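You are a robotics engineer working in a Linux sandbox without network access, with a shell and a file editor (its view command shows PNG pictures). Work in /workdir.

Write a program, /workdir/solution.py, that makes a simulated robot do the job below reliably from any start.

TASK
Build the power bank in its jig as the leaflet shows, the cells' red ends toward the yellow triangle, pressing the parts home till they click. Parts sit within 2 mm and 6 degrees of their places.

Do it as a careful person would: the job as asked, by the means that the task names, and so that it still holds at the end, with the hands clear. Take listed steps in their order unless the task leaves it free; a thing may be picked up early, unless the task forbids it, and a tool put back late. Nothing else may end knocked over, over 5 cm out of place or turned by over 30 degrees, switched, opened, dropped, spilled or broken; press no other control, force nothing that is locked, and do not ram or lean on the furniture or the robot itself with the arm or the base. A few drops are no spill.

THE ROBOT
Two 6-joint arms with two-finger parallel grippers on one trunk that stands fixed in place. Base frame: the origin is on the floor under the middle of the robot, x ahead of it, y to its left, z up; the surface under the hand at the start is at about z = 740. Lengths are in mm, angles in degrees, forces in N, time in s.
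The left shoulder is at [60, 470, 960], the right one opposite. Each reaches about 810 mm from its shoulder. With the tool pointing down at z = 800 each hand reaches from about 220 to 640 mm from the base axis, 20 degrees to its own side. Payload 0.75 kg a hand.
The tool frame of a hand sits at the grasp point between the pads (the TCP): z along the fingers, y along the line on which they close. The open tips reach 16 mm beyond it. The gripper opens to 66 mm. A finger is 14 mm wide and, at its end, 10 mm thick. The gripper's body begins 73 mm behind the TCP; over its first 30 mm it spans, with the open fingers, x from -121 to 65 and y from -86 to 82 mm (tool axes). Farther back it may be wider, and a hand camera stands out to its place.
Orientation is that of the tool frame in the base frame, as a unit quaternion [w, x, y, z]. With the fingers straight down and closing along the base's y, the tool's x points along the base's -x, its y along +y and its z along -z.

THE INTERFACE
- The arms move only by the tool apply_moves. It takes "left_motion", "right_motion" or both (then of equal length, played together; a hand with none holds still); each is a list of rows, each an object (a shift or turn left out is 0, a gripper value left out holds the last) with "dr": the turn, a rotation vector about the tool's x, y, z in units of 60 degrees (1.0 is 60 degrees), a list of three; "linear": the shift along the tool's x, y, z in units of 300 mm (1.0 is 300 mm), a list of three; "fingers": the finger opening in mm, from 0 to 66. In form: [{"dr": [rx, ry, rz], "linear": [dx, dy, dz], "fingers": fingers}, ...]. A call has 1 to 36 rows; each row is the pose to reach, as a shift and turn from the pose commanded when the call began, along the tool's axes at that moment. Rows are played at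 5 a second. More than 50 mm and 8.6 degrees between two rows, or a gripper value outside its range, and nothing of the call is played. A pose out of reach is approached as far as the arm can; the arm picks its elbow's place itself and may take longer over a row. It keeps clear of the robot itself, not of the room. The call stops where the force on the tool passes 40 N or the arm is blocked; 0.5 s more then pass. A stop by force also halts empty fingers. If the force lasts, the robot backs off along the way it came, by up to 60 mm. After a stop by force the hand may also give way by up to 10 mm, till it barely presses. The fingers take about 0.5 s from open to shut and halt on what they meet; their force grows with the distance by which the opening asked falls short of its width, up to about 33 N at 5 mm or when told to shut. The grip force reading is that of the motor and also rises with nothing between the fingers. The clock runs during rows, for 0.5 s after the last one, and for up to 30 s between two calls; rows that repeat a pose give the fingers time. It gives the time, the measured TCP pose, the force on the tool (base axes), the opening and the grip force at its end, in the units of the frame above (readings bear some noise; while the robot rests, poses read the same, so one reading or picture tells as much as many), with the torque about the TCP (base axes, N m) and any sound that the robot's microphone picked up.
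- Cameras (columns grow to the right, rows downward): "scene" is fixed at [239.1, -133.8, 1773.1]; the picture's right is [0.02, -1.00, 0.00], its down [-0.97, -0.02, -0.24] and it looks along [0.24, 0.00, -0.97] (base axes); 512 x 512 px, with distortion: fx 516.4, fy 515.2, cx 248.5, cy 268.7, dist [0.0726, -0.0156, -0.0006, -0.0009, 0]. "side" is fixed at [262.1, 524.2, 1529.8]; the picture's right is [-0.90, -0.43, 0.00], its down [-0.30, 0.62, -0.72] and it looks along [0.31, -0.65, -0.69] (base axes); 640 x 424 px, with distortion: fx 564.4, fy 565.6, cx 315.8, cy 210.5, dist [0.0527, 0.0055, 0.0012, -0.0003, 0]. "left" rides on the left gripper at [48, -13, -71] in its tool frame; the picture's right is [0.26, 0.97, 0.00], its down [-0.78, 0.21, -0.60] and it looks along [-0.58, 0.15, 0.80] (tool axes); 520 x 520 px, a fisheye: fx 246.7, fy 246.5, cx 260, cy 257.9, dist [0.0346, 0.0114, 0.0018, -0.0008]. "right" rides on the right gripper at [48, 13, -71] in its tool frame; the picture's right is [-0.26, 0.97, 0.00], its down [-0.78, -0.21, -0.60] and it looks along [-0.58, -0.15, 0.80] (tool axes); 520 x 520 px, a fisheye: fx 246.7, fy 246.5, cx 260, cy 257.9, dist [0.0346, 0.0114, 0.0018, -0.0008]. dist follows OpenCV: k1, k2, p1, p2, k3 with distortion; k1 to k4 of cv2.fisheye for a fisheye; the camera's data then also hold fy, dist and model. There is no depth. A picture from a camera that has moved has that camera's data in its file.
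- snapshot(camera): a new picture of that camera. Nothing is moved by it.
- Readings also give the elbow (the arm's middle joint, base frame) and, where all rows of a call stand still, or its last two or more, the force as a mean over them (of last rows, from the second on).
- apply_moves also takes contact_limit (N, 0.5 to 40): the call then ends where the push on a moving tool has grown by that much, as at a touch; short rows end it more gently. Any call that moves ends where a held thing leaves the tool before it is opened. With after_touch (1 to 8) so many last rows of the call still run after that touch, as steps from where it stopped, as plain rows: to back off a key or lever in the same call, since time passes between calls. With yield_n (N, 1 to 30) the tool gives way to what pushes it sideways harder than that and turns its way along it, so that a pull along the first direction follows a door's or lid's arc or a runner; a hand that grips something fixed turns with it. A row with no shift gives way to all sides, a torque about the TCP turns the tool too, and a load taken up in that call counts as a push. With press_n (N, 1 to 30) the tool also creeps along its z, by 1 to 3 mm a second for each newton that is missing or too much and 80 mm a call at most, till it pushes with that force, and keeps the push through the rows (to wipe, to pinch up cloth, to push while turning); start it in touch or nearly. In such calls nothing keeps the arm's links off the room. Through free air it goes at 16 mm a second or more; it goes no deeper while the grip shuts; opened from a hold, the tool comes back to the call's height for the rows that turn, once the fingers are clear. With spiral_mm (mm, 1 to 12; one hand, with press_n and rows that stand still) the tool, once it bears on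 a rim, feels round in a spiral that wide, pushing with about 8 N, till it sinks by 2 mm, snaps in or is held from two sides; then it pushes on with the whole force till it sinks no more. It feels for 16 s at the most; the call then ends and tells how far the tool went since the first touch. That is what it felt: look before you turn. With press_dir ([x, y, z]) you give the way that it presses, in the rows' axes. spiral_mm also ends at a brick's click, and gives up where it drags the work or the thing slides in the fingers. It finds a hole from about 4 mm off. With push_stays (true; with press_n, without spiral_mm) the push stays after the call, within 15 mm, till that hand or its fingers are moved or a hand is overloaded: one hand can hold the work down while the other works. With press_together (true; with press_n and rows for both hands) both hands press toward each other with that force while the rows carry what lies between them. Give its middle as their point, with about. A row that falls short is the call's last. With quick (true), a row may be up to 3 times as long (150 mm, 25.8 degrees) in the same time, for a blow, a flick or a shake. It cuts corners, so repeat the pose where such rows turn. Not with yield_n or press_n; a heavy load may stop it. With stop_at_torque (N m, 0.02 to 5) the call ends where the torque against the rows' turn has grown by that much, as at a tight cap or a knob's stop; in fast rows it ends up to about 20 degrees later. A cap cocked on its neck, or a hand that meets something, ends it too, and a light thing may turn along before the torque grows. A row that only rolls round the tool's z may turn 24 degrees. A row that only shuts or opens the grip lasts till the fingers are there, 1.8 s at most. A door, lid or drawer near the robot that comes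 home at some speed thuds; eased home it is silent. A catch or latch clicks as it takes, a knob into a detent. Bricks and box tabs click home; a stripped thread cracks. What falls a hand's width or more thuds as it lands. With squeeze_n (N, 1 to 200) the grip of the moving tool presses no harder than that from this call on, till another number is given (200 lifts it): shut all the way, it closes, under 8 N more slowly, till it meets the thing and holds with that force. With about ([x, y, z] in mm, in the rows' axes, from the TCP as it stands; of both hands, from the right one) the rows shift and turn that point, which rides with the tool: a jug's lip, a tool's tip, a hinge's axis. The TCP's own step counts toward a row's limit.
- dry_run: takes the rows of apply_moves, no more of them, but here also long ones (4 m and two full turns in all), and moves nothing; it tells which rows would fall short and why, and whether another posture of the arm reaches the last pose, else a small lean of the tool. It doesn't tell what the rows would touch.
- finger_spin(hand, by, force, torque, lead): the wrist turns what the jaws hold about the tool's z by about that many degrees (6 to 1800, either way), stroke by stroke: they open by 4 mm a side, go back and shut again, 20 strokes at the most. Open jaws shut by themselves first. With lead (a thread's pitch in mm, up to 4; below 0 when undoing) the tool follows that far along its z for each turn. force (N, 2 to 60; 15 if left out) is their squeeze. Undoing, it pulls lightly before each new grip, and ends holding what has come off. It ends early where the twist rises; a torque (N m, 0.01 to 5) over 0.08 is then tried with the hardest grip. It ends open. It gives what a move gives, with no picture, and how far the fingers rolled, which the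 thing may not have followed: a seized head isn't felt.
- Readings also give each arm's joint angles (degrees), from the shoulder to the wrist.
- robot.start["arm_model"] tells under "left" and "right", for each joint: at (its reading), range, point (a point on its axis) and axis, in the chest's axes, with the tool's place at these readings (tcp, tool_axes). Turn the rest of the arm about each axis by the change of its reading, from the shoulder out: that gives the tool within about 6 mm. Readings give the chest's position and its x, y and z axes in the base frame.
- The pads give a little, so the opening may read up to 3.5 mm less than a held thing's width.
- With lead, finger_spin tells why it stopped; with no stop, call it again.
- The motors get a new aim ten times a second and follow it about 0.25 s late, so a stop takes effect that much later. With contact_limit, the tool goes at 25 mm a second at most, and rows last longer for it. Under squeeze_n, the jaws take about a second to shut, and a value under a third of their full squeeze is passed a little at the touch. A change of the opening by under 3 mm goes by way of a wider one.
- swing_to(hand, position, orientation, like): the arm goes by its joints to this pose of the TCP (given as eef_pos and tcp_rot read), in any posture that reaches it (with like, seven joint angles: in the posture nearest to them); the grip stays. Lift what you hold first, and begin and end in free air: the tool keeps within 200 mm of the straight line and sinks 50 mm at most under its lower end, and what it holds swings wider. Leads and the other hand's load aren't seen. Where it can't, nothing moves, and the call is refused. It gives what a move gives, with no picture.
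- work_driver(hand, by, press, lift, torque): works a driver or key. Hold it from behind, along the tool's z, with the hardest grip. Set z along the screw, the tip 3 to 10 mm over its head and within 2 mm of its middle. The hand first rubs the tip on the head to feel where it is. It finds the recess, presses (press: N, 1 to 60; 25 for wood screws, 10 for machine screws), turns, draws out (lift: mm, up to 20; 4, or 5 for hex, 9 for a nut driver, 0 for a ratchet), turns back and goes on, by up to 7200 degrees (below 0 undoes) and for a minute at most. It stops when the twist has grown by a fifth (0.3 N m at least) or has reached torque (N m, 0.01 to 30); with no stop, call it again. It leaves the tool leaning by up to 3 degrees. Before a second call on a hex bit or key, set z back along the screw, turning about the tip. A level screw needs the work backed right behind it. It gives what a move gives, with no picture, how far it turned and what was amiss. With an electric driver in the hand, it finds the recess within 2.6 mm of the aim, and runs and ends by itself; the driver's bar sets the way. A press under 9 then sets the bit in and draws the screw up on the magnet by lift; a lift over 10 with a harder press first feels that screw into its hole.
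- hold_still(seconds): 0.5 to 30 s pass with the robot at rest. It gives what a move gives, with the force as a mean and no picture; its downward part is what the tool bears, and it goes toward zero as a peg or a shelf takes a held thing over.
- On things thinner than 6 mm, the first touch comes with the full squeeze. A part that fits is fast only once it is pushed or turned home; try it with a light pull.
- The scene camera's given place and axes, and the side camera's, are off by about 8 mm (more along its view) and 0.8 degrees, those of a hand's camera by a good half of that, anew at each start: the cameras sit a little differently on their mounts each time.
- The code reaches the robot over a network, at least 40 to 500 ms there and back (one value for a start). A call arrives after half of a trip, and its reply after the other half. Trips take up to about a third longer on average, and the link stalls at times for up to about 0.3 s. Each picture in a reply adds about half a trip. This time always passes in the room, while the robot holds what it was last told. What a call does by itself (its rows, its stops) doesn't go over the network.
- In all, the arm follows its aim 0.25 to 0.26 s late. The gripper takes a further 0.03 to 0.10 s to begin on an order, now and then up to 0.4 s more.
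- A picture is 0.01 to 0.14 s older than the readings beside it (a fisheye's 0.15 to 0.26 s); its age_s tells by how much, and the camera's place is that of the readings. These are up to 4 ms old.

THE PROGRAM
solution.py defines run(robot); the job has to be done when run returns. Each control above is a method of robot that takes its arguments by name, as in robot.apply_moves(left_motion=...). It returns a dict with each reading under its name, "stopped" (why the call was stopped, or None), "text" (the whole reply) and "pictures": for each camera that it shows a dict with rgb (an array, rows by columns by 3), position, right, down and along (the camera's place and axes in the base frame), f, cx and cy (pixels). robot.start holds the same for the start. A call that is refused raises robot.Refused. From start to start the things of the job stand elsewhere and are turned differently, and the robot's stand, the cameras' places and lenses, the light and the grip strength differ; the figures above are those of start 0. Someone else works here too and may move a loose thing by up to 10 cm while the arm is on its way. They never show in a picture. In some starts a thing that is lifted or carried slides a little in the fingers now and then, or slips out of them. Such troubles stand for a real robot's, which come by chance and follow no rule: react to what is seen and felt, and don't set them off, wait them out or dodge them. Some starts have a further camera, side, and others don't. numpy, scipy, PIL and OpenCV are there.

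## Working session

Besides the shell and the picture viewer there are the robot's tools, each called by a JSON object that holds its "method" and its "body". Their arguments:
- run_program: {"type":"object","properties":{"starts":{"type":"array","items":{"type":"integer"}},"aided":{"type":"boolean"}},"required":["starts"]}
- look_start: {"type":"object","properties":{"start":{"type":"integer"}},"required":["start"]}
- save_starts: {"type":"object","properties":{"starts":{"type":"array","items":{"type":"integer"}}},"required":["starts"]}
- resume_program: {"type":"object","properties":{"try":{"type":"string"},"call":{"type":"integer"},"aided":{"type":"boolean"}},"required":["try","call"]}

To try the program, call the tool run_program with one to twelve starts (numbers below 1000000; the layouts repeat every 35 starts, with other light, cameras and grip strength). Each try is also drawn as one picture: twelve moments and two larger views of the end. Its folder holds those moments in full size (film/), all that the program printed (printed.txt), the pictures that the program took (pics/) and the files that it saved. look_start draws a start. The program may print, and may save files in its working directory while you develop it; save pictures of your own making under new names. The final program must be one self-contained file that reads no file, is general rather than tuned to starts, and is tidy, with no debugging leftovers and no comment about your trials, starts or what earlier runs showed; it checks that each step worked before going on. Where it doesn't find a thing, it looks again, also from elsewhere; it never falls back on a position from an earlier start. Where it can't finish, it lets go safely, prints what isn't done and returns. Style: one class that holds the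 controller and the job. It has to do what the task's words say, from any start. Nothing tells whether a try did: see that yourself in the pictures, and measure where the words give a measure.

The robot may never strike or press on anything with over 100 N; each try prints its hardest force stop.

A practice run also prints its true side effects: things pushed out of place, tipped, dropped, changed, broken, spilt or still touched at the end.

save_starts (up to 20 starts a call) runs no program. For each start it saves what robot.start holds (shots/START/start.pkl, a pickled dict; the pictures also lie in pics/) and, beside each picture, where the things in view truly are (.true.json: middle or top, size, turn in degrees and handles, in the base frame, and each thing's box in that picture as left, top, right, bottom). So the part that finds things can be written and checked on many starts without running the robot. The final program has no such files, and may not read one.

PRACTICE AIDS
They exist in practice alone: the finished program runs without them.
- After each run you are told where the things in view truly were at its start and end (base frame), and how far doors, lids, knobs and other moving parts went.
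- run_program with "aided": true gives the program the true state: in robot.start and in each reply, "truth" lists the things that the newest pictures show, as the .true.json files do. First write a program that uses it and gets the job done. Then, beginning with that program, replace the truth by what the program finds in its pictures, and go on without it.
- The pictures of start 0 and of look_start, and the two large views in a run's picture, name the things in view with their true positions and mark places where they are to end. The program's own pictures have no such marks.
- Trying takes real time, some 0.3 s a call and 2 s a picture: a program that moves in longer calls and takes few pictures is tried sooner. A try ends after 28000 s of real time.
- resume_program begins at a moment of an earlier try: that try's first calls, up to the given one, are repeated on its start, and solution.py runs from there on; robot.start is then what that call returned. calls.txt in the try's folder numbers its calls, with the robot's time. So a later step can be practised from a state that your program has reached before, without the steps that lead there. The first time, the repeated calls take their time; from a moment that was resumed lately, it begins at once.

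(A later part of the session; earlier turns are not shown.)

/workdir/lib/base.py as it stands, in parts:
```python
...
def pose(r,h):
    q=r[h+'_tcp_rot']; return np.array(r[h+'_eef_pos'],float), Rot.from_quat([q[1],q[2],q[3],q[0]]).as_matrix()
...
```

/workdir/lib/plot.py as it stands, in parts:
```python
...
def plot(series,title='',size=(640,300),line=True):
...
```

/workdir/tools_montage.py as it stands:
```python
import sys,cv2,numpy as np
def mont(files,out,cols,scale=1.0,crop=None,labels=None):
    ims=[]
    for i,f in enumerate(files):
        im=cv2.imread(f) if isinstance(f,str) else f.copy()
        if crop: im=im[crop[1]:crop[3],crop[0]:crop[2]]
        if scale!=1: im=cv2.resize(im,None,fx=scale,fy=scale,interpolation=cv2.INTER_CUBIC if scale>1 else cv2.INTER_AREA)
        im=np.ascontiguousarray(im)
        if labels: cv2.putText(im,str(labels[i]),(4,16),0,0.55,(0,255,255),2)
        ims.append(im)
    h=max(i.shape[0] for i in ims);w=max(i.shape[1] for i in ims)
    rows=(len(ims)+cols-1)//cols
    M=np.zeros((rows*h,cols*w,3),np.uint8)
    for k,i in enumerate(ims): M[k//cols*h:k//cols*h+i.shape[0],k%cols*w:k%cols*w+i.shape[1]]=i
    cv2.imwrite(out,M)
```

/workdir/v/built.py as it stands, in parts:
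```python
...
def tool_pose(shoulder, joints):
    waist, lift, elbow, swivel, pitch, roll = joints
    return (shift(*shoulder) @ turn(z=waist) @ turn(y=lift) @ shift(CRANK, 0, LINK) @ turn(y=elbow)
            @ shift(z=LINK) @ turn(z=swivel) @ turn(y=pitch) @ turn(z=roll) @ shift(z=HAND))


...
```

{"method": "run_program", "body": {"starts": [22,17], "aided": true}}

```text
start 22: the program ran to its end; ended at 282 s after 167 calls; force stops 0; side effects: none; picture: runs/010_start22/film.png
truly, at the start (base frame, mm): lower shell middle [328.0, 93.0, 760.0], turned -90.0 degrees; upper shell middle [328.0, 13.0, 759.0], turned -90.0 degrees; lithium cell middle [557.0, -179.0, 749.0], turned -97.0 degrees; lithium cell middle [394.0, -190.0, 749.0], turned -152.0 degrees; lithium cell middle [325.0, -140.0, 754.0], turned 44.0 degrees; lithium cell middle [652.0, -110.0, 749.0], turned 98.0 degrees; charge board middle [480.0, 93.0, 755.0], turned -90.0 degrees; charge indicator middle [480.0, 35.0, 758.0], turned -90.0 degrees; power button middle [291.0, -198.0, 747.0], turned -69.0 degrees; indicator window middle [480.0, -55.0, 755.0], turned -90.0 degrees; port panel middle [441.0, 30.0, 754.0], turned 88.0 degrees; torch panel middle [547.0, 72.0, 752.0], turned 0.0 degrees; power bank parts board middle [380.0, -15.0, 751.0], turned -90.0 degrees; power bank jig middle [365.0, 200.0, 753.0], turned -90.0 degrees; replacement screen middle [305.0, -283.0, 754.0], turned -90.0 degrees; pressure plate middle [465.0, -283.0, 757.0], turned -90.0 degrees
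truly, at the end (base frame, mm): lower shell middle [328.0, 93.0, 760.0], turned -90.0 degrees; upper shell middle [328.0, 13.0, 759.0], turned -90.0 degrees; lithium cell middle [557.0, -179.0, 749.0], turned -97.0 degrees; lithium cell middle [394.0, -190.0, 749.0], turned -152.0 degrees; lithium cell middle [325.0, -140.0, 754.0], turned 44.0 degrees; lithium cell middle [652.0, -110.0, 749.0], turned 98.0 degrees; charge board middle [480.0, 93.0, 755.0], turned -90.0 degrees; charge indicator middle [480.0, 35.0, 758.0], turned -90.0 degrees; power button middle [291.0, -198.0, 747.0], turned -69.0 degrees; indicator window middle [480.0, -55.0, 755.0], turned -90.0 degrees; port panel middle [441.0, 30.0, 754.0], turned 88.0 degrees; torch panel middle [547.0, 72.0, 752.0], turned 0.0 degrees; bed pad middle [305.0, -467.0, 755.0], turned -90.0 degrees; end stop middle [430.0, -469.0, 760.0], turned -90.0 degrees; purple phone middle [305.0, -375.0, 757.0], turned -90.0 degrees; clamp bar middle [301.0, -692.0, 758.0], turned -90.0 degrees
  9.64   2.19  -0.61  -0.86] 0.89 183
   t 3.7 1.1
left 1 0 miss 8.7
   fit [ 1.83 -1.26  0.43  0.29 -0.2  -0.07] 0.83 632
   fit [ 2.13 -0.38 -0.2  -0.17 -0.14 -0.06] 0.73 70
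   t 1.8 1.1
left 2 0 miss 5.6
   fit [-1.52 -0.85 -0.35  0.26 -0.16  0.08] 0.80 724
   fit [ 1.15 -0.54 -0.92 -0.09 -0.13  0.24] 0.78 85
   t 2.4 0.2
left 3 0 miss 5.0
   fit [-0.6  -0.82  0.6  -0.04  0.15  0.23] 0.76 333
   fit [ 0.59 -0.39 -0.24 -0.04 -0.11  0.13] 0.99 124
   t 3.1 0.1
left 4 0 miss 6.4
   fit [-0.3   0.41  0.72 -0.17 -0.21 -0.04] 0.88 408
   fit [ 0.    0.44 -0.17 -0.   -0.04 -0.11] 0.92 31
   t 2.6 0.1
left 5 0 miss 5.0
   fit [ 0.02 -0.17 -0.22  0.19 -0.12 -0.03] 0.86 507
   fit [ 0.6  -0.45 -0.85  0.03 -0.23  0.05] 0.92 111
   t 2.0 0.1
   fit [ 3.36  0.18  2.2   0.04 -0.16  0.4 ] 0.94 204
[ 0.38 -2.36  1.58 -0.22 -0.06 -0.  ] True
   fit [ 1.27 -0.01 -0.64 -0.03  0.14  0.26] 0.95 177
[-2.57 -2.63 -1.2   0.23  0.13 -0.06] True
[ 1.57  0.33 -0.29 -1.89 -0.42 -0.36  0.07 -0.33 -0.22 -3.02 -2.69 -1.37  0.29  0.15 -0.05]
[0.96 0.19 0.3  0.08 0.16 0.31 0.48 0.26 0.99 0.17 0.23 0.2  0.07 0.15 0.19]
[372.12 200.93   1.54 392.24 -12.83   1.33]
[-0.17 -1.14 -0.41  0.04 -0.01 -0.08] [0.07 0.96 0.43 0.08 0.23 0.14]
right 0 0 miss 8.2
   fit [-14.93  11.85   4.36   3.82   0.91   2.03] 0.83 187
   fit [-2.49 -0.45  0.1   0.32 -0.37  0.43] 0.81 209
   t 1.7 0.7
right 1 0 miss 11.1
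   fit [-6.23  9.35 -0.3   0.94 -0.8  -0.09] 0.89 233
   fit [ 0.08 -7.84  3.54 -0.02 -0.09 -0.02] 0.66 167
   t 1.2 0.7
right 2 0 miss 11.5
   fit [-0.71 -0.86 -2.37 -0.38 -0.05  0.13] 0.80 238
   fit [-0.71  0.01 -0.15  0.14 -0.03 -0.01] 0.66 112
   t 1.7 0.1
right 3 0 miss 8.1
   fit [ 0.12  2.88  0.74 -0.27 -0.4   0.02] 0.92 188
   fit [ 0.28  1.46 -0.37 -0.24  0.02 -0.13] 0.60 168
   t 1.5 0.1
right 4 0 miss 9.9
   fit [-0.09  1.35  0.4  -0.08 -0.24 -0.05] 0.86 118
   no jig
   t 1.4 0.1
right 5 0 miss 3.1
   fit [-0.71  0.23  0.71  0.15  0.03  0.05] 0.93 228
   fit [-0.07 -0.49 -0.56  0.09 -0.19  0.09] 0.72 76
   t 1.5 0.1
   fit [ 3.4   0.18  0.27  0.05 -0.14  0.53] 0.96 194
[ 4.62  4.18  0.55  0.25 -0.18  0.17] True
   fit [ 1.01  0.08 -0.39  0.19  0.22 -0.03] 0.95 173
[ 1.68  3.56 -0.46  0.73  0.03 -0.37] True
[ 0.17  0.09  0.2  -2.4   2.51  5.25  0.29 -0.56 -1.54  1.34  3.53 -0.67  0.78  0.05 -0.43]
[0.09 0.13 0.21 0.07 0.16 0.28 0.28 0.39 0.85 0.19 0.26 0.21 0.07 0.16 0.2 ]
[362.9  194.42  -0.46 375.84 -19.52  -0.67]
[-0.   -1.15 -0.33  0.09  0.04 -0.08] [0.08 1.21 0.32 0.07 0.16 0.17]

start 17: the program ran to its end; ended at 339 s after 163 calls; force stops 0; side effects: none; picture: runs/010_start17/film.png
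truly, at the start (base frame, mm): lower shell middle [378.0, -107.0, 760.0], turned -90.0 degrees; upper shell middle [378.0, -187.0, 759.0], turned -90.0 degrees; lithium cell middle [356.0, -254.0, 754.0], turned 169.0 degrees; lithium cell middle [320.0, -225.0, 754.0], turned -102.0 degrees; lithium cell middle [646.0, -396.0, 749.0], turned -128.0 degrees; lithium cell middle [422.0, -321.0, 754.0], turned -90.0 degrees; charge board middle [530.0, -107.0, 755.0], turned -90.0 degrees; charge indicator middle [530.0, -165.0, 758.0], turned -90.0 degrees; power button middle [529.0, -406.0, 747.0], turned -167.0 degrees; indicator window middle [530.0, -255.0, 755.0], turned -90.0 degrees; port panel middle [361.0, -411.0, 749.0], turned -165.0 degrees; torch panel middle [451.0, -369.0, 752.0], turned 107.0 degrees; power bank jig middle [415.0, 0.0, 753.0], turned -90.0 degrees; pressure plate middle [515.0, -483.0, 757.0], turned -90.0 degrees; replacement screen middle [355.0, -483.0, 754.0], turned -90.0 degrees; phone board middle [435.0, -575.0, 746.0], turned -90.0 degrees
truly, at the end (base frame, mm): lower shell middle [378.0, -107.0, 760.0], turned -90.0 degrees; upper shell middle [378.0, -187.0, 759.0], turned -90.0 degrees; lithium cell middle [356.0, -254.0, 754.0], turned 169.0 degrees; lithium cell middle [320.0, -225.0, 754.0], turned -102.0 degrees; lithium cell middle [646.0, -396.0, 749.0], turned -128.0 degrees; lithium cell middle [422.0, -321.0, 754.0], turned -90.0 degrees; charge board middle [530.0, -107.0, 755.0], turned -90.0 degrees; charge indicator middle [530.0, -165.0, 758.0], turned -90.0 degrees; power button middle [529.0, -406.0, 747.0], turned -167.0 degrees; indicator window middle [530.0, -255.0, 755.0], turned -90.0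 degrees; port panel middle [361.0, -411.0, 749.0], turned -165.0 degrees; torch panel middle [451.0, -369.0, 752.0], turned 107.0 degrees; purple phone middle [355.0, -575.0, 757.0], turned -90.0 degrees; replacement screen middle [355.0, -483.0, 754.0], turned -90.0 degrees; bed pad middle [355.0, -667.0, 755.0], turned -90.0 degrees; phone board middle [435.0, -575.0, 746.0], turned -90.0 degrees
4] 0.85 502
   fit [ 8.31  6.7  -1.1   0.04 -0.33 -0.13] 0.87 166
   t 2.6 0.8
left 1 0 miss 11.4
   fit [-3.79  5.61 -0.66  0.1  -0.28  0.05] 0.79 638
   fit [ 3.89 -0.87  0.51 -0.2  -0.5   0.96] 0.72 37
   t 3.2 0.9
left 2 0 miss 10.0
   fit [-1.9   0.23 -0.05  0.07 -0.2  -0.08] 0.80 691
   fit [-0.32  0.87  0.12 -0.22  0.01 -0.12] 0.73 80
   t 2.8 0.2
left 3 10 miss 15.6
   fit [-0.38 -2.2  -0.59 -0.22  0.22  0.09] 0.69 164
   fit [-0.14  0.08 -0.65  0.27 -0.03  0.16] 1.00 140
   t 3.8 0.1
left 4 15 miss 9.6
   fit [-1.06  1.94 -0.97  0.11 -0.11  0.05] 0.88 361
   fit [ 0.39  0.7  -1.71  0.2  -0.13  0.03] 0.86 97
   t 3.0 0.2
left 5 0 miss 6.1
   fit [ 0.81  0.08 -0.   -0.11 -0.23 -0.09] 0.85 496
   fit [ 0.66 -0.13 -0.35 -0.16 -0.49 -0.09] 0.96 144
   t 1.9 0.1
   fit [ 3.57 -0.05  7.56  0.24 -0.23 -0.11] 0.84 227
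[ 0.84  4.01  6.28 -0.22 -0.3  -0.26] True
   fit [ 1.09 -0.1  -0.05  0.1   0.03  0.11] 0.97 178
[-2.13  3.96 -1.74  0.12 -0.26 -0.03] True
[ 0.05 -1.06  2.21  2.72 -2.75  0.69 -0.65  0.42  0.28 -2.55  3.97 -2.04  0.18 -0.24 -0.03]
[0.83 0.42 0.67 0.08 0.35 0.28 0.77 0.81 0.26 0.16 0.24 0.21 0.07 0.15 0.19]
[ 427.87   11.09    1.28  448.36 -202.6     1.1 ]
[-0.07 -1.58 -0.54  0.02  0.15 -0.05] [0.12 1.35 0.25 0.1  0.16 0.19]
right 0 0 miss 7.3
   fit [-27.95 -13.43   0.03   1.68   2.07   1.05] 0.81 138
   fit [ 0.41 -0.13  0.95  0.36 -0.06  0.34] 0.78 294
   t 1.5 0.6
right 1 0 miss 5.6
   fit [ 3.88 -1.07 -1.17  0.59 -1.14  0.04] 0.85 172
   fit [ 0.82 -1.92  3.13  0.64 -0.07  0.21] 0.80 175
   t 1.5 0.7
right 2 0 miss 10.4
   fit [-1.02 -2.2  -2.74 -0.22 -0.28 -0.01] 0.82 241
   no jig
   t 1.7 0.1
right 3 0 miss 6.1
   fit [-2.29 -0.33  0.06 -0.08 -0.09  0.08] 0.97 173
   fit [ 0.51  0.19  0.5  -0.29 -0.11 -0.11] 0.54 135
   t 1.7 0.1
right 4 0 miss 6.0
   fit [ 0.64  2.34 -0.36 -0.03 -0.06 -0.01] 0.94 100
   no jig
   t 1.9 0.1
right 5 0 miss 2.0
   fit [-0.12 -0.12  0.43  0.22  0.16  0.25] 0.94 218
   fit [ 0.2  -0.45  0.25  0.23 -0.35  0.17] 0.58 64
   t 1.5 0.1
   fit [ 3.09  0.56  0.99  0.11 -0.02  0.11] 0.95 199
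[-3.27  3.4  -1.42  0.01  0.17  0.27] True
   fit [ 0.92  0.13 -0.5   0.13  0.31 -0.18] 0.98 168
[-6.21  2.87 -2.99  0.47  0.14  0.08] True
[ 0.83  0.36 -0.29 -2.19 -0.6   3.92 -0.19 -0.05  0.69 -6.57  2.88 -3.1   0.52  0.11  0.1 ]
[0.13 0.14 0.23 0.09 0.16 0.27 0.29 0.24 0.98 0.18 0.22 0.21 0.07 0.14 0.18]
[ 417.26   -0.43    0.02  432.82 -214.33   -0.04]
[-0.   -0.85 -0.27 -0.04  0.04  0.17] [0.23 0.83 0.29 0.15 0.18 0.17]
```

```bash
cd /workdir && cat > /tmp/t.py <<'E'
from lib.dev import *
for run in('runs/010_start22','runs/010_start17'):
    D=pickle.load(open(run+'/log.pkl','rb'))
    for arm in('left','right'):
        L=[l for l in D['log'] if l['arm']==arm];print(run,arm)
        sh=np.array([60,470*(1 if arm=='left' else -1),960.])
        for l in L[:8]+L[-3:]:
            p=np.vstack([l['q0'],l['path']]);lead=np.zeros(6)
            for d in np.diff(p,axis=0):lead=np.clip(lead+d/.04,-1,1)
            c=p[-1]+l['droop']+l['friction']*lead-l['q1']-FRICTION*lead
            print(p[-1].round(0),lead.round(0),c,(tool_pose(sh,l['q1']+c)-tool_pose(sh,l['q1']))[:3,3].round(1))
E
./py /tmp/t.py; grep -n "sync\|\[.* swing\|apply_moves" runs/010_start*/printed.txt | head
```

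```text
runs/010_start22 left
[ 14. -12. 135.   0.  56.  14.] [ 1.  1.  1. -1. -1.  1.] [ 0.45 -0.7  -0.46 -0.   -0.06  0.11] [3.3 2.8 5. ]
[-43.  19.  94.  -0.  68. -43.] [-1.  1. -1.  1.  1. -1.] [-0.35 -1.86  0.4  -0.01 -0.08 -0.46] [-2.  -1.8 12.2]
[-48.  17. 114.   2.  49.  43.] [-1.  1.  1.  1. -1.  1.] [ 0.09 -1.26 -0.56 -0.03 -0.06 -0.13] [ 5.1 -4.9 10.3]
[-40.  23. 107.   2.  50. 132.] [ 1.  1.  1.  1. -1.  1.] [-0.02 -1.5   0.1  -0.01 -0.31  0.03] [ 3.  -2.7 10.2]
[ -56.   19.  103.    2.   59. -126.] [-1.  1. -1.  1.  1. -1.] [-0.01 -1.2  -0.29 -0.29 -0.1   0.03] [ 1.5 -3.9  9.8]
[-39.  30.  95.   2.  55. -38.] [ 1.  1.  1. -1. -1.  1.] [-0.03 -1.39 -0.28 -0.   -0.09  0.14] [ 4.2 -3.7 12.1]
[-47.  23. 113.   2.  44. -16.] [-1.  1.  1. -0. -1.  1.] [ 0.05 -1.5  -0.4  -0.17  0.16  0.14] [ 4.4 -4.8 11.5]
[-47.  22. 113.   2.  46. -15.] [ 1. -1. -1. -1.  1.  1.] [-0.13 -0.97 -0.22  0.19  0.05 -0.34] [ 2.5 -3.2  7.3]
[-50.  16. 114.   2.  50. -18.] [-1. -1.  1. -1. -1. -1.] [ 0.1  -1.03 -0.41  0.11  0.01 -0.14] [ 3.8 -3.1  8.3]
[-51.  16. 114.   2.  51. -19.] [ 0.  1. -1. -0.  1. -1.] [-0.   -1.1  -0.5  -0.17  0.05  0.27] [ 3.1 -4.5  9.2]
[ 12. -12. 136.   2.  57.  14.] [ 1.  1. -1. -1.  1.  1.] [ 0.04 -0.85 -0.29  0.07  0.05 -0.03] [2.3 0.9 5. ]
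runs/010_start22 right
[-14. -12. 135.  -0.  56. -14.] [-1.  1.  1. -1. -1. -1.] [-0.15 -0.9  -0.72 -0.1   0.26 -0.09] [ 4.3 -2.   7. ]
[55. 33. 67.  0. 81. 55.] [ 1.  1. -1.  1.  1.  1.] [-0.03 -1.06 -0.47  0.01 -0.1  -0.26] [ 1.9  2.3 11.9]
[ 57.  23. 101.   2.  53. -36.] [ 1.  1.  1.  1. -1. -1.] [ 0.04 -1.46 -0.64 -0.02  0.22 -0.04] [ 3.3  5.5 13.8]
[  39.   42.   66.    3.   68. -135.] [-1.  1.  1.  1. -1. -1.] [-0.   -1.18 -1.28  0.03  0.83  0.26] [ 4.7  4.  17.6]
[ 66.  50.  47.   3.  81. 132.] [ 1.  1. -1. -1.  1.  1.] [-0.06 -1.15 -0.74  0.11  0.2   0.14] [ 1.9  3.7 15.6]
[45. 50. 55.  2. 72. 41.] [-1.  1.  1. -1. -1. -1.] [ 0.1  -1.21 -1.25  0.06  0.57 -0.15] [ 3.9  5.7 18.5]
[ 58.  23. 109.   2.  45.  23.] [ 1.  1.  1.  1. -1. -1.] [-0.25 -1.13 -0.42 -0.19  0.22  0.04] [4.6 3.1 9.8]
[ 58.  23. 107.   2.  47.  23.] [-1. -1. -1. -1.  1. -1.] [-0.12 -0.89  0.25 -0.   -0.27 -0.19] [1.5 0.8 5.4]
[ 59.  16. 109.   2.  52.  24.] [ 1. -1.  1. -1.  1.  1.] [-0.19 -1.3  -0.62  0.12  0.3  -0.19] [ 3.5  4.  11.8]
[ 59.  16. 109.   2.  52.  24.] [-1.  1. -1. -1.  1. -1.] [-0.05 -1.31 -0.21  0.25  0.02 -0.26] [ 1.6  3.3 10.1]
[-14. -12. 135.   2.  54. -19.] [-1.  1. -1.  1.  1. -1.] [ 0.11 -0.84 -0.1  -0.18 -0.19  0.15] [ 2.  -0.5  4.3]
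runs/010_start17 left
[ 14. -12. 135.   0.  56.  14.] [ 1.  1.  1.  1. -1.  1.] [-0.06 -0.99 -0.3  -0.07 -0.14 -0.02] [3.5 0.4 5.6]
[-54.  48.  44.  -0.  73. -54.] [-1.  1. -1. -1.  1. -1.] [ 0.1  -1.52 -0.18 -0.07 -0.55  0.23] [ 3.1 -2.7 18. ]
[-57.  51.  52.  -3.  78.  32.] [-1.  1.  1. -1. -1.  1.] [-0.   -1.35 -0.42  0.05  0.04 -0.3 ] [ 2.9 -4.2 15.3]
[-51.  58.  42.  -3.  82. 117.] [ 1.  1.  1.  1. -1.  1.] [-0.1  -1.21 -0.8  -0.06  0.28 -0.24] [ 2.5 -5.1 16.3]
[ -62.   52.   45.   -2.   75. -134.] [-1. -1. -1.  1. -1. -1.] [-0.02 -1.71 -0.42 -0.15  0.44  0.16] [ 0.9 -3.1 20.1]
[-49.  55.  48.  -3.  63. -51.] [ 1.  1.  1. -1. -1.  1.] [-0.03 -1.22 -1.03 -0.07  0.21 -0.09] [ 4.2 -5.7 19.2]
[-56.  56.  51.  -3.  75. -28.] [-1.  1.  1. -1. -1.  1.] [ 0.02 -1.58 -0.28  0.02 -0.08 -0.31] [ 3.7 -5.1 17. ]
[-56.  55.  50.  -3.  76. -26.] [ 1. -1. -1. -1.  1.  1.] [-0.08 -1.96 -0.2   0.12 -0.02 -0.08] [ 3.4 -5.6 20.3]
[-58.  53.  49.  -3.  80. -28.] [-1. -1.  1. -0. -1. -1.] [-0.05 -1.86 -0.81  0.15  0.42 -0.36] [ 3.1 -4.9 22.6]
[-58.  53.  48.  -3.  80. -28.] [-1.  1. -1.  1.  1. -1.] [-0.01 -1.35 -0.31 -0.16  0.08  0.09] [ 1.6 -3.7 14.9]
[ 14. -11. 133.  -3.  59.  13.] [ 1.  0. -1. -1.  1.  1.] [ 0.37 -0.12 -0.16  0.06 -0.26  0.36] [1.5 2.3 1.2]
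runs/010_start17 right
[-14. -12. 135.  -0.  56. -14.] [-1. -1.  1. -1. -1. -1.] [-0.15 -0.4  -0.46  0.14  0.14 -0.22] [ 2.7 -0.9  3.7]
[33. 15. 96. -0. 70. 33.] [ 1.  1. -1.  1.  1.  1.] [-0.   -1.15 -0.38 -0.1  -0.04  0.15] [ 2.5  1.3 10.2]
[ 29.   9. 124.   2.  47. -63.] [-1.  1.  1.  1. -1. -1.] [-0.03 -1.14 -0.3  -0.    0.01 -0.  ] [4.  2.1 7.5]
[  16.   34.   83.    3.   64. -157.] [-1.  1.  1.  1. -1. -1.] [ 0.08 -1.45 -0.69  0.08  0.31 -0.07] [ 5.5  2.6 15.5]
[ 47.  23.  96.   2.  62. 114.] [ 1.  0. -1.  0.  1.  1.] [ 0.09 -1.17 -0.32 -0.1  -0.11  0.06] [ 2.6  3.3 10.3]
[24. 36. 81.  2. 63. 20.] [-1.  1.  1. -1. -1. -1.] [ 0.14 -1.49 -0.13 -0.02 -0.07 -0.04] [ 3.6  2.8 13.5]
[ 28.  11. 130.   2.  39.  -5.] [ 1.  1.  1. -1. -1. -1.] [-0.01 -1.17 -0.41 -0.08  0.27  0.16] [4.6 2.2 7.6]
[ 28.  10. 129.   2.  41.  -5.] [ 1. -1. -1. -1.  1.  1.] [-0.12 -0.82 -0.13  0.06 -0.06 -0.25] [3.1 1.1 4.8]
[ 28.   2. 131.   2.  47.  -5.] [ 1. -1.  1.  0. -1.  1.] [ 0.07 -0.5  -0.57 -0.03  0.16  0.14] [3.7 2.3 4.7]
[ 28.   2. 131.   2.  47.  -5.] [-1.  1. -1.  0. -0. -1.] [ 0.   -1.   -0.07 -0.03 -0.01  0.22] [2.1 1.  5.3]
[-15. -12. 136.   2.  57. -18.] [-1. -1. -1.  0.  1. -1.] [-0.06 -0.12 -0.27  0.11 -0.17  0.04] [ 2.4 -0.6  1.7]
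runs/010_start17/printed.txt:1:sync [ 0.05 -0.03  0.54 -0.06 -0.61  0.04]
runs/010_start17/printed.txt:2:sync [-0.04  0.07 -0.06  0.06 -0.37 -0.05]
runs/010_start22/printed.txt:1:sync [-0.05  0.13 -0.16  0.06 -0.22 -0.16]
runs/010_start22/printed.txt:2:sync [-0.01  0.13  0.39  0.02 -0.93 -0.01]
```

```bash
cd /workdir && cat lib/plot.py; cat > /tmp/t.py <<'E'
from lib.dev import *
rows=[]
for run in('runs/010_start22','runs/010_start17'):
    D=pickle.load(open(run+'/log.pkl','rb'))
    for arm in('left','right'):
        L=[l for l in D['log'] if l['arm']==arm]
        Q=[];Y=[];S=[];DQ=[]
        for l in L:
            p=np.vstack([l['q0'],l['path']]);lead=np.zeros(6)
            for d in np.diff(p,axis=0):lead=np.clip(lead+d/.04,-1,1)
            Q.append(l['q1']);Y.append(p[-1]+l['droop']+l['friction']*lead-l['q1']);S.append(lead);DQ.append(l['q1']-l['q0'])
        Q,Y,S,DQ=map(np.array,(Q,Y,S,DQ));lv=np.sin(np.cumsum(Q[:,[1,2,4]],1)*DEG)
        print(run,arm)
        for j in range(6):
            k=(DQ[:,j]*S[:,j]>.25)&(abs(S[:,j])==1)
            g={1:(lv[:,0]*.8+lv[:,1]*.6),2:lv[:,1]}.get(j,0*lv[:,0])
            A=np.c_[np.ones(len(Q)),g,S[:,j]]
            if k.sum()<4:continue
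            c=np.linalg.lstsq(A[k],Y[k,j],rcond=None)[0];r=Y[:,j]-A@c
            sm=(~k)&(abs(S[:,j])==1)
            print('  ',j,k.sum(),c,'res %.3f'%r[k].std(),'small: n%d mean %.2f sd %.2f'%(sm.sum(),(r*S[:,j])[sm].mean(),r[sm].std()))
E
./py /tmp/t.py
```

```text
import numpy as np,cv2
COL=[(200,0,0),(0,0,220),(0,150,0),(160,0,160),(0,140,220),(90,90,90)]
def plot(series,title='',size=(640,300),line=True):
    W,H=size;im=np.full((H,W,3),255,np.uint8)
    xs=np.concatenate([np.asarray(s[0],float) for s in series]);ys=np.concatenate([np.asarray(s[1],float) for s in series])
    x0,x1,y0,y1=xs.min(),xs.max()+1e-9,ys.min(),ys.max()+1e-9
    f=lambda x,y:(int(45+(x-x0)/(x1-x0)*(W-55)),int(H-20-(y-y0)/(y1-y0)*(H-40)))
    for y in np.linspace(y0,y1,5):
        cv2.line(im,f(x0,y),f(x1,y),(225,225,225));cv2.putText(im,'%.2f'%y,(0,f(x0,y)[1]),0,.38,(0,0,0))
    if y0<0<y1:cv2.line(im,f(x0,0),f(x1,0),(150,150,150))
    for x in np.linspace(x0,x1,5):cv2.putText(im,'%.1f'%x,(f(x,y0)[0]-20,H-5),0,.38,(0,0,0))
    for k,(x,y) in enumerate(series):
        P=[f(a,b) for a,b in zip(x,y)]
        for i,p in enumerate(P):
            cv2.circle(im,p,2,COL[k%6],-1)
            if line and i:cv2.line(im,P[i-1],p,COL[k%6])
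    cv2.putText(im,title,(50,14),0,.5,(0,0,0));return im
runs/010_start22 left
   0 35 [-0.07  0.    0.15] res 0.192 small: n19 mean 0.01 sd 0.08
   1 29 [-0.64 -0.84  0.85] res 0.183 small: n32 mean 0.15 sd 0.20
   2 42 [-0.02 -0.18  0.27] res 0.220 small: n20 mean 0.16 sd 0.23
   3 12 [ 0.01  0.   -0.01] res 0.088 small: n35 mean 0.12 sd 0.13
   4 50 [-0.07  0.    0.21] res 0.160 small: n16 mean 0.12 sd 0.22
   5 39 [-0.07  0.    0.11] res 0.213 small: n19 mean 0.15 sd 0.19
runs/010_start22 right
   0 38 [0.03 0.   0.09] res 0.108 small: n21 mean 0.10 sd 0.13
   1 33 [-1.38  0.14  1.11] res 0.174 small: n31 mean 0.05 sd 0.22
   2 42 [ 2.15 -3.03  0.31] res 0.206 small: n21 mean 0.08 sd 0.19
   3 13 [ 0.09  0.   -0.04] res 0.082 small: n32 mean 0.14 sd 0.17
   4 41 [0.01 0.   0.09] res 0.164 small: n23 mean 0.07 sd 0.18
   5 38 [-0.04  0.    0.13] res 0.151 small: n24 mean 0.12 sd 0.18
runs/010_start17 left
   0 31 [-0.01  0.    0.13] res 0.092 small: n15 mean 0.02 sd 0.05
   1 42 [-1.71  0.03  1.29] res 0.224 small: n21 mean 0.13 sd 0.21
   2 55 [ 10.93 -11.55   0.16] res 0.277 small: n7 mean 0.39 sd 0.52
   3 7 [-0.02  0.    0.02] res 0.061 small: n39 mean 0.11 sd 0.13
   4 57 [-0.03  0.    0.02] res 0.226 small: n7 mean 0.17 sd 0.19
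   5 38 [-0.05  0.    0.07] res 0.136 small: n19 mean 0.14 sd 0.19
runs/010_start17 right
   0 38 [0.01 0.   0.16] res 0.103 small: n22 mean -0.00 sd 0.10
   1 43 [-0.35 -1.    0.86] res 0.139 small: n18 mean 0.01 sd 0.07
   2 41 [ 0.22 -0.68  0.38] res 0.113 small: n22 mean 0.04 sd 0.13
   3 17 [-0.01  0.    0.02] res 0.096 small: n34 mean 0.17 sd 0.18
   4 48 [-0.02  0.    0.19] res 0.122 small: n13 mean 0.07 sd 0.14
   5 43 [0.01 0.   0.16] res 0.199 small: n19 mean 0.11 sd 0.21
```

```bash
cd /workdir && cat > /tmp/t.py <<'E'
from lib.dev import *
from lib.plot import plot
from tools_montage import mont
ims=[]
D=pickle.load(open('runs/010_start22/log.pkl','rb'))
L=[l for l in D['log'] if l['arm']=='left'][7:-1]
Q=[];Y=[];S=[];DQ=[];W=[]
for l in L:
    p=np.vstack([l['q0'],l['path']]);lead=np.zeros(6)
    for d in np.diff(p,axis=0):lead=np.clip(lead+d/.04,-1,1)
    Q.append(l['q1']);Y.append(p[-1]+l['droop']+l['friction']*lead-l['q1']);S.append(lead);DQ.append(l['q1']-l['q0']);W.append(p[-1]-l['q0'])
Q,Y,S,DQ,W=map(np.array,(Q,Y,S,DQ,W))
for j in range(6):
    k=S[:,j]>0;n=np.arange(len(Q))
    ims.append(plot([(n[k],Y[k,j]),(n[~k],Y[~k,j])],'cmd-meas j%d vs n'%j,(500,260),False))
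    ims.append(plot([(np.clip(W[k,j],-2,2),Y[k,j]),(np.clip(W[~k,j],-2,2),Y[~k,j])],'cmd-meas vs wanted',(500,260),False))
    ims.append(plot([(np.clip(W[:,j],-2,2),(DQ-W)[:,j])],'error vs wanted',(500,260),False))
mont(ims,'v/a.png',3)
E
./py /tmp/t.py
```

```text
(no output)
```

View /workdir/v/a.png

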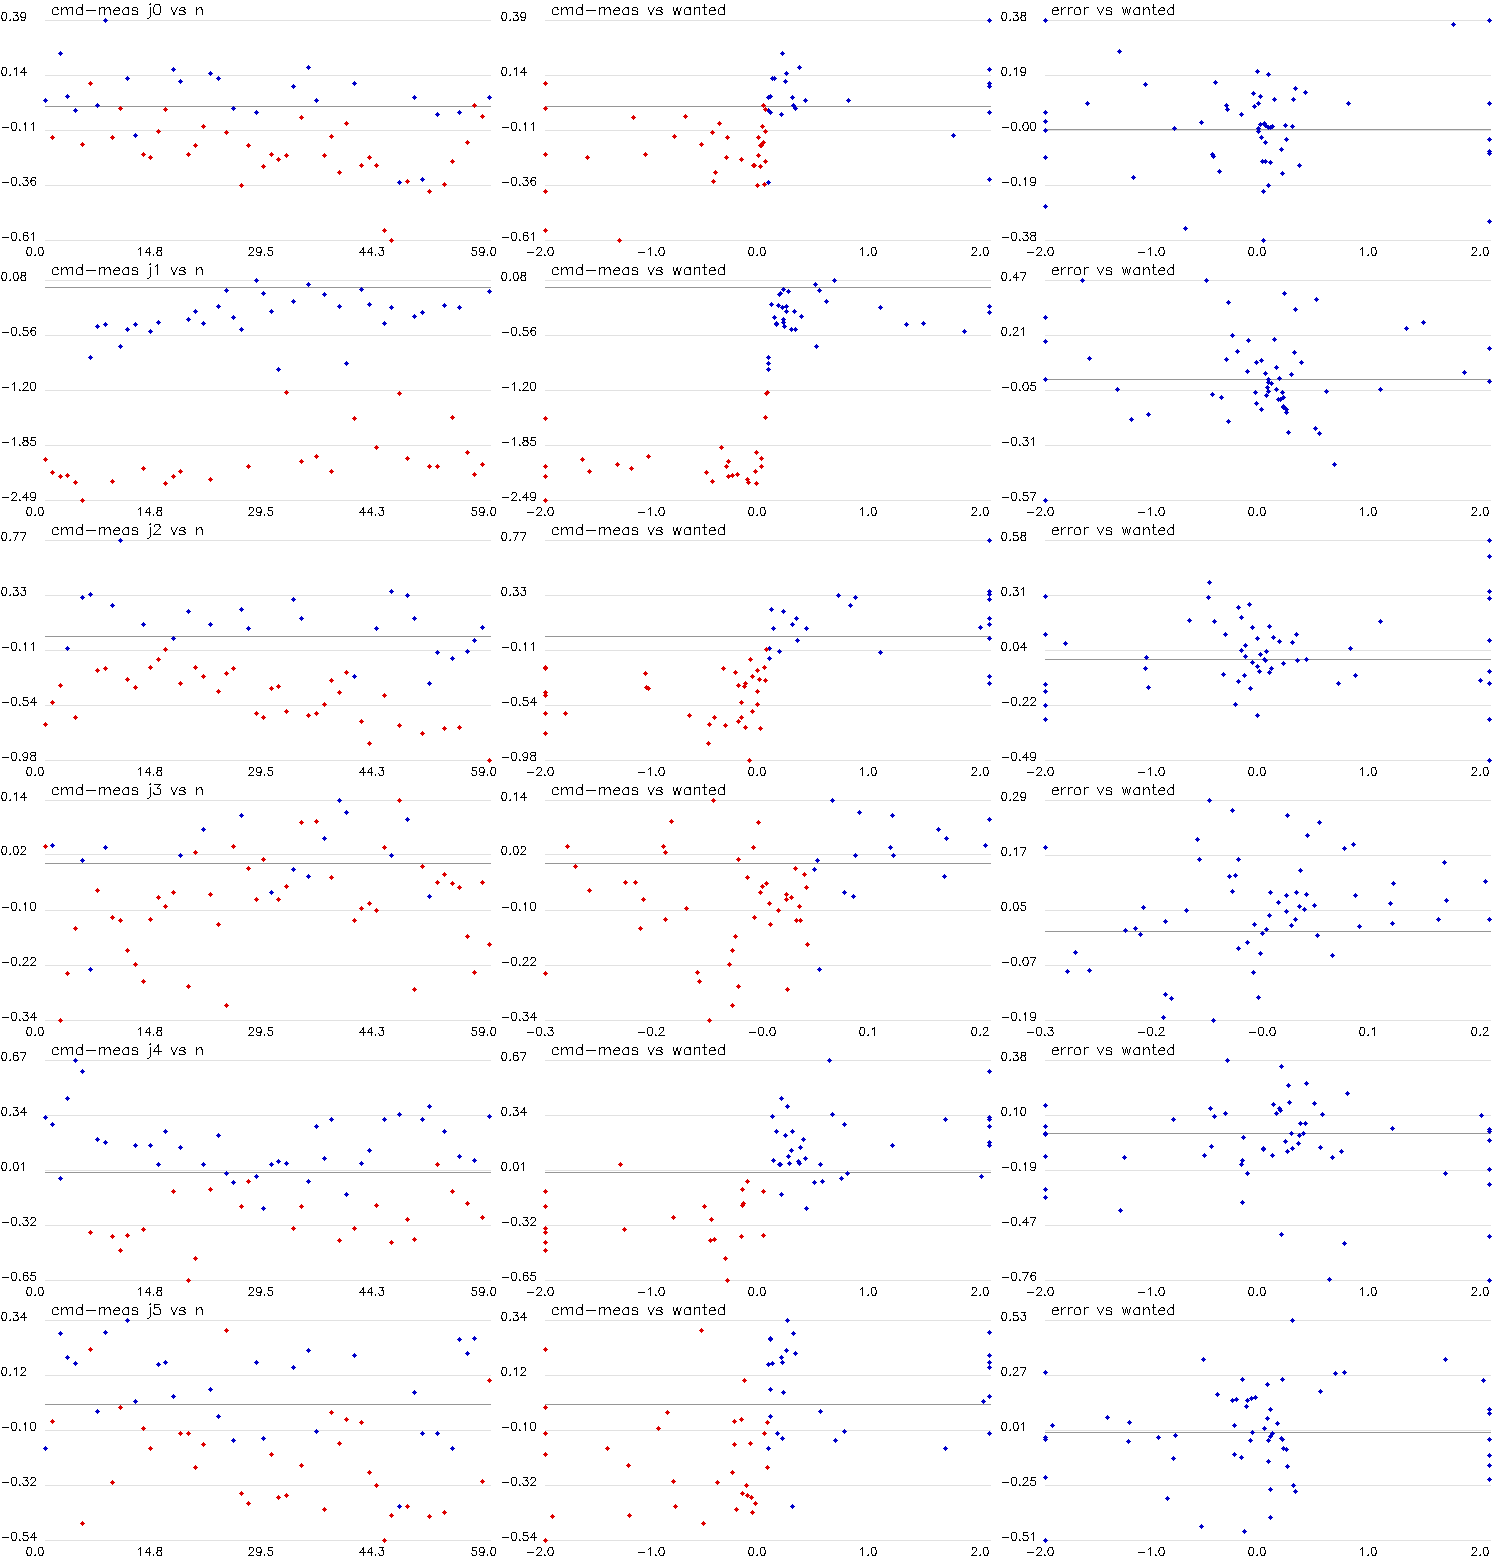

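```bash
cd /workdir && cat > /tmp/t.py <<'E'
from lib.dev import *
D=pickle.load(open('runs/010_start22/log.pkl','rb'))
L=[l for l in D['log'] if l['arm']=='left'][7:-1]
sh=np.array([60,470,960.])
for n,l in enumerate(L):
    p=np.vstack([l['q0'],l['path']]);lead=np.zeros(6)
    for d in np.diff(p,axis=0):lead=np.clip(lead+d/.04,-1,1)
    y=p[-1]+l['droop']+l['friction']*lead-l['q1']
    if n>24:print(n,len(p)-1,'q0 %.2f want %.2f lead %.1f y %.2f neutral %.2f|'%(l['q1'][0],p[-1,0]-p[0,0],lead[0],y[0],y[0]-l['friction'][0]*lead[0]),'roll y %.2f'%y[5],'sw %.2f'%y[3],(tool_pose(sh,p[-1])-tool_pose(sh,p[0]))[:3,3].round(1),(tool_pose(sh,l['q1'])-tool_pose(sh,p[-1]))[:3,3].round(1))
E
./py /tmp/t.py; head -c 1500 runs/010_start22/calls.txt; sed -n 40,44p runs/010_start22/calls.txt | cut -c1-600
```

```text
25 1 q0 -50.22 want 0.25 lead 1.0 y -0.01 neutral -0.16| roll y -0.14 sw 0.04 [ 1.5 -0.2  1.1] [ 0.2  0.8 -0.9]
26 1 q0 -50.11 want -0.09 lead -1.0 y -0.36 neutral -0.25| roll y -0.36 sw 0.11 [ 0.4 -1.1 -1.8] [ 1.   0.9 -2. ]
27 1 q0 -50.15 want -0.06 lead -1.0 y -0.18 neutral -0.07| roll y -0.40 sw -0.01 [-0.1 -0.6  0.1] [ 0.3 -0.1  0.5]
28 1 q0 -47.26 want 2.79 lead 1.0 y -0.03 neutral -0.14| roll y 0.17 sw -0.08 [18.8  6.6  5.1] [-0.4  1.7  1.4]
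29 1 q0 -47.22 want -0.06 lead -1.0 y -0.27 neutral -0.18| roll y -0.13 sw 0.01 [ 0.7 -1.7  1.1] [-0.8  1.9 -0.1]
30 2 q0 -51.40 want -4.24 lead -1.0 y -0.22 neutral -0.13| roll y -0.20 sw -0.06 [-17.9 -22.5   2.7] [ 1.3 -0.2 -0.3]
31 1 q0 -51.58 want -0.24 lead -1.0 y -0.24 neutral -0.14| roll y -0.37 sw -0.08 [-1.4 -1.6  0.8] [ 0.9 -0.3  0.4]
32 1 q0 -51.66 want -0.08 lead -1.0 y -0.22 neutral -0.10| roll y -0.36 sw -0.05 [-0.5 -0.3  0.6] [-0.6  0.7 -0.4]
33 2 q0 -47.95 want 3.78 lead 1.0 y 0.09 neutral -0.03| roll y 0.15 sw -0.01 [ 15.2  20.9 -11.9] [ 0.3 -0.8  0.9]
34 1 q0 -49.32 want -1.21 lead -1.0 y -0.05 neutral 0.08| roll y -0.24 sw 0.09 [-13.    2.2  -8.2] [-0.9 -1.1  0.9]
35 1 q0 -49.16 want 0.28 lead 1.0 y 0.18 neutral 0.08| roll y 0.22 sw -0.03 [ 3.1 -0.2 -0.1] [-1.   0.6  0.8]
36 1 q0 -48.34 want 0.73 lead 1.0 y 0.03 neutral -0.10| roll y -0.11 sw 0.09 [ 6.9 -0.9 14.1] [ 0.6 -0.4  0.8]
37 1 q0 -48.33 want -0.08 lead -1.0 y -0.23 neutral -0.12| roll y -0.42 sw 0.06 [-0.6  0.5 -0.3] [0.6 0.5 0.1]
38 1 q0 -49.16 want -0.84 lead -1.0 y -0.14 neutral -0.04| roll y -0.03 sw -0.03 [-5.5 -2.1 10.6] [ 0.3 -0.5 -0.6]
39 1 q0 -49.47 want -0.47 lead -1.0 y -0.30 neutral -0.20| roll y -0.16 sw 0.14 [  8.5 -14.7 -13.4] [ 0.8  0.6 -0.5]
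40 1 q0 -50.04 want -0.43 lead -1.0 y -0.08 neutral 0.07| roll y -0.06 sw 0.11 [-1.2 -3.   1.1] [-0.4 -0.9  1.3]
41 2 q0 -44.40 want 5.68 lead 1.0 y 0.10 neutral -0.00| roll y 0.20 sw -0.12 [ 8.4 46.2  0.6] [-1.5  1.6  1.7]
42 1 q0 -44.40 want -0.12 lead -1.0 y -0.27 neutral -0.15| roll y -0.07 sw -0.10 [-0.2 -1.4  0.1] [-0.8  2.1 -0.1]
43 1 q0 -44.68 want -0.37 lead -1.0 y -0.23 neutral -0.11| roll y -0.27 sw -0.09 [ 0.3 -3.8  1.9] [-1.   1.9 -1.1]
44 1 q0 -44.72 want -0.12 lead -1.0 y -0.27 neutral -0.13| roll y -0.32 sw -0.10 [-1.1 -0.1  1.3] [ 0.9 -0.   0.5]
45 2 q0 -48.42 want -4.07 lead -1.0 y -0.56 neutral -0.42| roll y -0.54 sw 0.04 [ -3.5 -34.9  18.1] [ 2.7  0.3 -0.9]
46 1 q0 -49.49 want -1.33 lead -1.0 y -0.61 neutral -0.39| roll y -0.45 sw 0.02 [-14.5   3.  -23.3] [2.6 0.1 1.5]
47 1 q0 -49.30 want 0.01 lead 0.1 y -0.35 neutral -0.38| roll y -0.41 sw 0.14 [ 0.2 -0.6  1.6] [0.4 0.7 0. ]
48 1 q0 -49.87 want -0.48 lead -1.0 y -0.34 neutral -0.10| roll y -0.41 sw 0.10 [-3.6  0.1 -2.2] [ 0.1 -1.  -0.1]
49 1 q0 -49.64 want 0.22 lead 1.0 y 0.04 neutral -0.18| roll y 0.05 sw -0.27 [ 0.5  1.5 -3. ] [-0.3  1.5 -1. ]
50 1 q0 -46.62 want 2.65 lead 1.0 y -0.33 neutral -0.55| roll y -0.12 sw -0.01 [28.5 -5.8  5.9] [ 1.3  2.2 -0.4]
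51 1 q0 -48.85 want -2.22 lead -1.0 y -0.39 neutral -0.25| roll y -0.45 sw -0.07 [-19.9  -0.5   9.6] [-2.2  3.3 -3.6]
52 1 q0 -48.79 want 0.13 lead 1.0 y -0.04 neutral -0.18| roll y -0.12 sw -0.04 [-0.8  1.3 -1.7] [-0.4 -0.3 -1.4]
53 1 q0 -48.79 want -0.02 lead -0.6 y -0.36 neutral -0.27| roll y -0.43 sw -0.02 [-0.2 -0.  -0.4] [-0.   0.4  0.5]
54 1 q0 -48.85 want -0.01 lead -0.3 y -0.25 neutral -0.20| roll y -0.18 sw -0.04 [-0.1 -0.2  0. ] [ 0.2 -0.7  0.1]
55 1 q0 -48.93 want 0.03 lead 0.7 y -0.03 neutral -0.13| roll y 0.26 sw -0.05 [ 0.4 -0.2 -0.1] [-0.9  0.3  0.4]
56 1 q0 -49.18 want -0.04 lead -0.9 y -0.17 neutral -0.03| roll y 0.20 sw -0.16 [-0.2 -0.5  0.2] [-1.  -0.5  0.4]
57 1 q0 -49.60 want -0.04 lead -0.9 y 0.00 neutral 0.13| roll y 0.27 sw -0.24 [-1.4  0.7  0.7] [-1.9 -0.7 -0.8]
58 1 q0 -50.68 want -0.74 lead -1.0 y -0.05 neutral 0.09| roll y -0.31 sw -0.04 [-8.8  2.   1.1] [-1.3 -1.8  0.7]
59 1 q0 -50.85 want 0.01 lead 0.3 y 0.04 neutral 0.02| roll y 0.10 sw -0.18 [ 0.4 -0.4 -0.6] [-1.1  0.3  0.6]
1 0.8 s swing_to
2 5.2 s apply_moves
3 6.7 s apply_moves
4 7.5 s swing_to
5 11.7 s apply_moves
6 14.0 s apply_moves
7 14.1 s snapshot
8 18.4 s apply_moves
9 20.0 s apply_moves
10 20.1 s snapshot
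11 25.5 s apply_moves
12 26.5 s apply_moves
13 26.6 s snapshot
14 32.0 s apply_moves
15 33.0 s apply_moves
16 33.1 s snapshot
17 37.6 s apply_moves
18 41.8 s apply_moves
19 44.8 s apply_moves
20 44.9 s snapshot
21 49.3 s apply_moves
22 50.7 s apply_moves
23 50.8 s snapshot
24 54.0 s apply_moves
25 54.1 s snapshot
26 56.4 s apply_moves
27 57.8 s apply_moves
28 59.2 s apply_moves
29 60.6 s apply_moves
30 62.2 s apply_moves
31 63.6 s apply_moves
32 65.2 s apply_moves
33 66.6 s apply_moves
34 68.2 s apply_moves
35 69.7 s apply_moves
36 71.1 s apply_moves
37 72.5 s apply_moves
38 73.9 s apply_moves
39 75.3 s apply_moves
40 76.7 s apply_moves
41 78.1 s apply_moves
42 79.5 s apply_moves
43 81.2 s apply_moves
44 82.5 s apply_moves
45 84.2 s apply_moves
46 85.6 s apply_moves
47 87.0 s apply_moves
48 88.4 s apply_moves
49 89.8 s apply_moves
50 91.2 s apply_moves
51 92.7 s apply_moves
52 94.1 s apply_moves
53 95.7 s apply_moves
54 97.1 s apply_moves
55 98.6 s apply_moves
56 100.2 s apply_moves
57 101.7 s apply_moves
58 103.1 s apply_moves
59 104.7 s apply_moves
60 106.1 s apply_moves
61 107.6 s apply_moves
62 109.1 s apply_moves
63 110.5 s apply_moves
64 111.9 s apply_moves
65 113.3 s apply_moves
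66 114.7 s apply_moves
67 116.3 s apply_moves
68 117.7 s apply_moves
69 119.1 s apply_moves
70 120.540 76.7 s apply_moves
41 78.1 s apply_moves
42 79.5 s apply_moves
43 81.2 s apply_moves
44 82.5 s apply_moves
```

```bash
cd /workdir && cat > /tmp/t.py <<'E'
from lib.ctl import *
from lib.plot import plot
from tools_montage import mont
ims=[]
for run,h in(('runs/005_start21','left'),('runs/005_start8','right'),('runs/006_start21','left')):
    L=[l for l in pickle.load(open(run+'/log.pkl','rb')) if 'pic' not in l]
    K=Kin(L[0]['r']['arm_model'][h]);D=[];Q=[]
    for l in L:
        r=l['r'];q=K.ik(*pose(r,h),np.radians(r[h+'_joint angles'])[IDX]);qc=K.ik(*l['cmd'][h],q);D.append(qc-q);Q.append(q)
    D=np.degrees(D);Q=np.degrees(Q);n=np.arange(len(D))
    ims.append(plot([(n,D[:,0]),(n,D[:,5])],run+' waist, roll cmd-meas',(900,280)));ims.append(plot([(n,Q[:,0])],'waist',(900,280)))
mont(ims,'v/a.png',2)
E
./py /tmp/t.py
```

```text
(no output)
```

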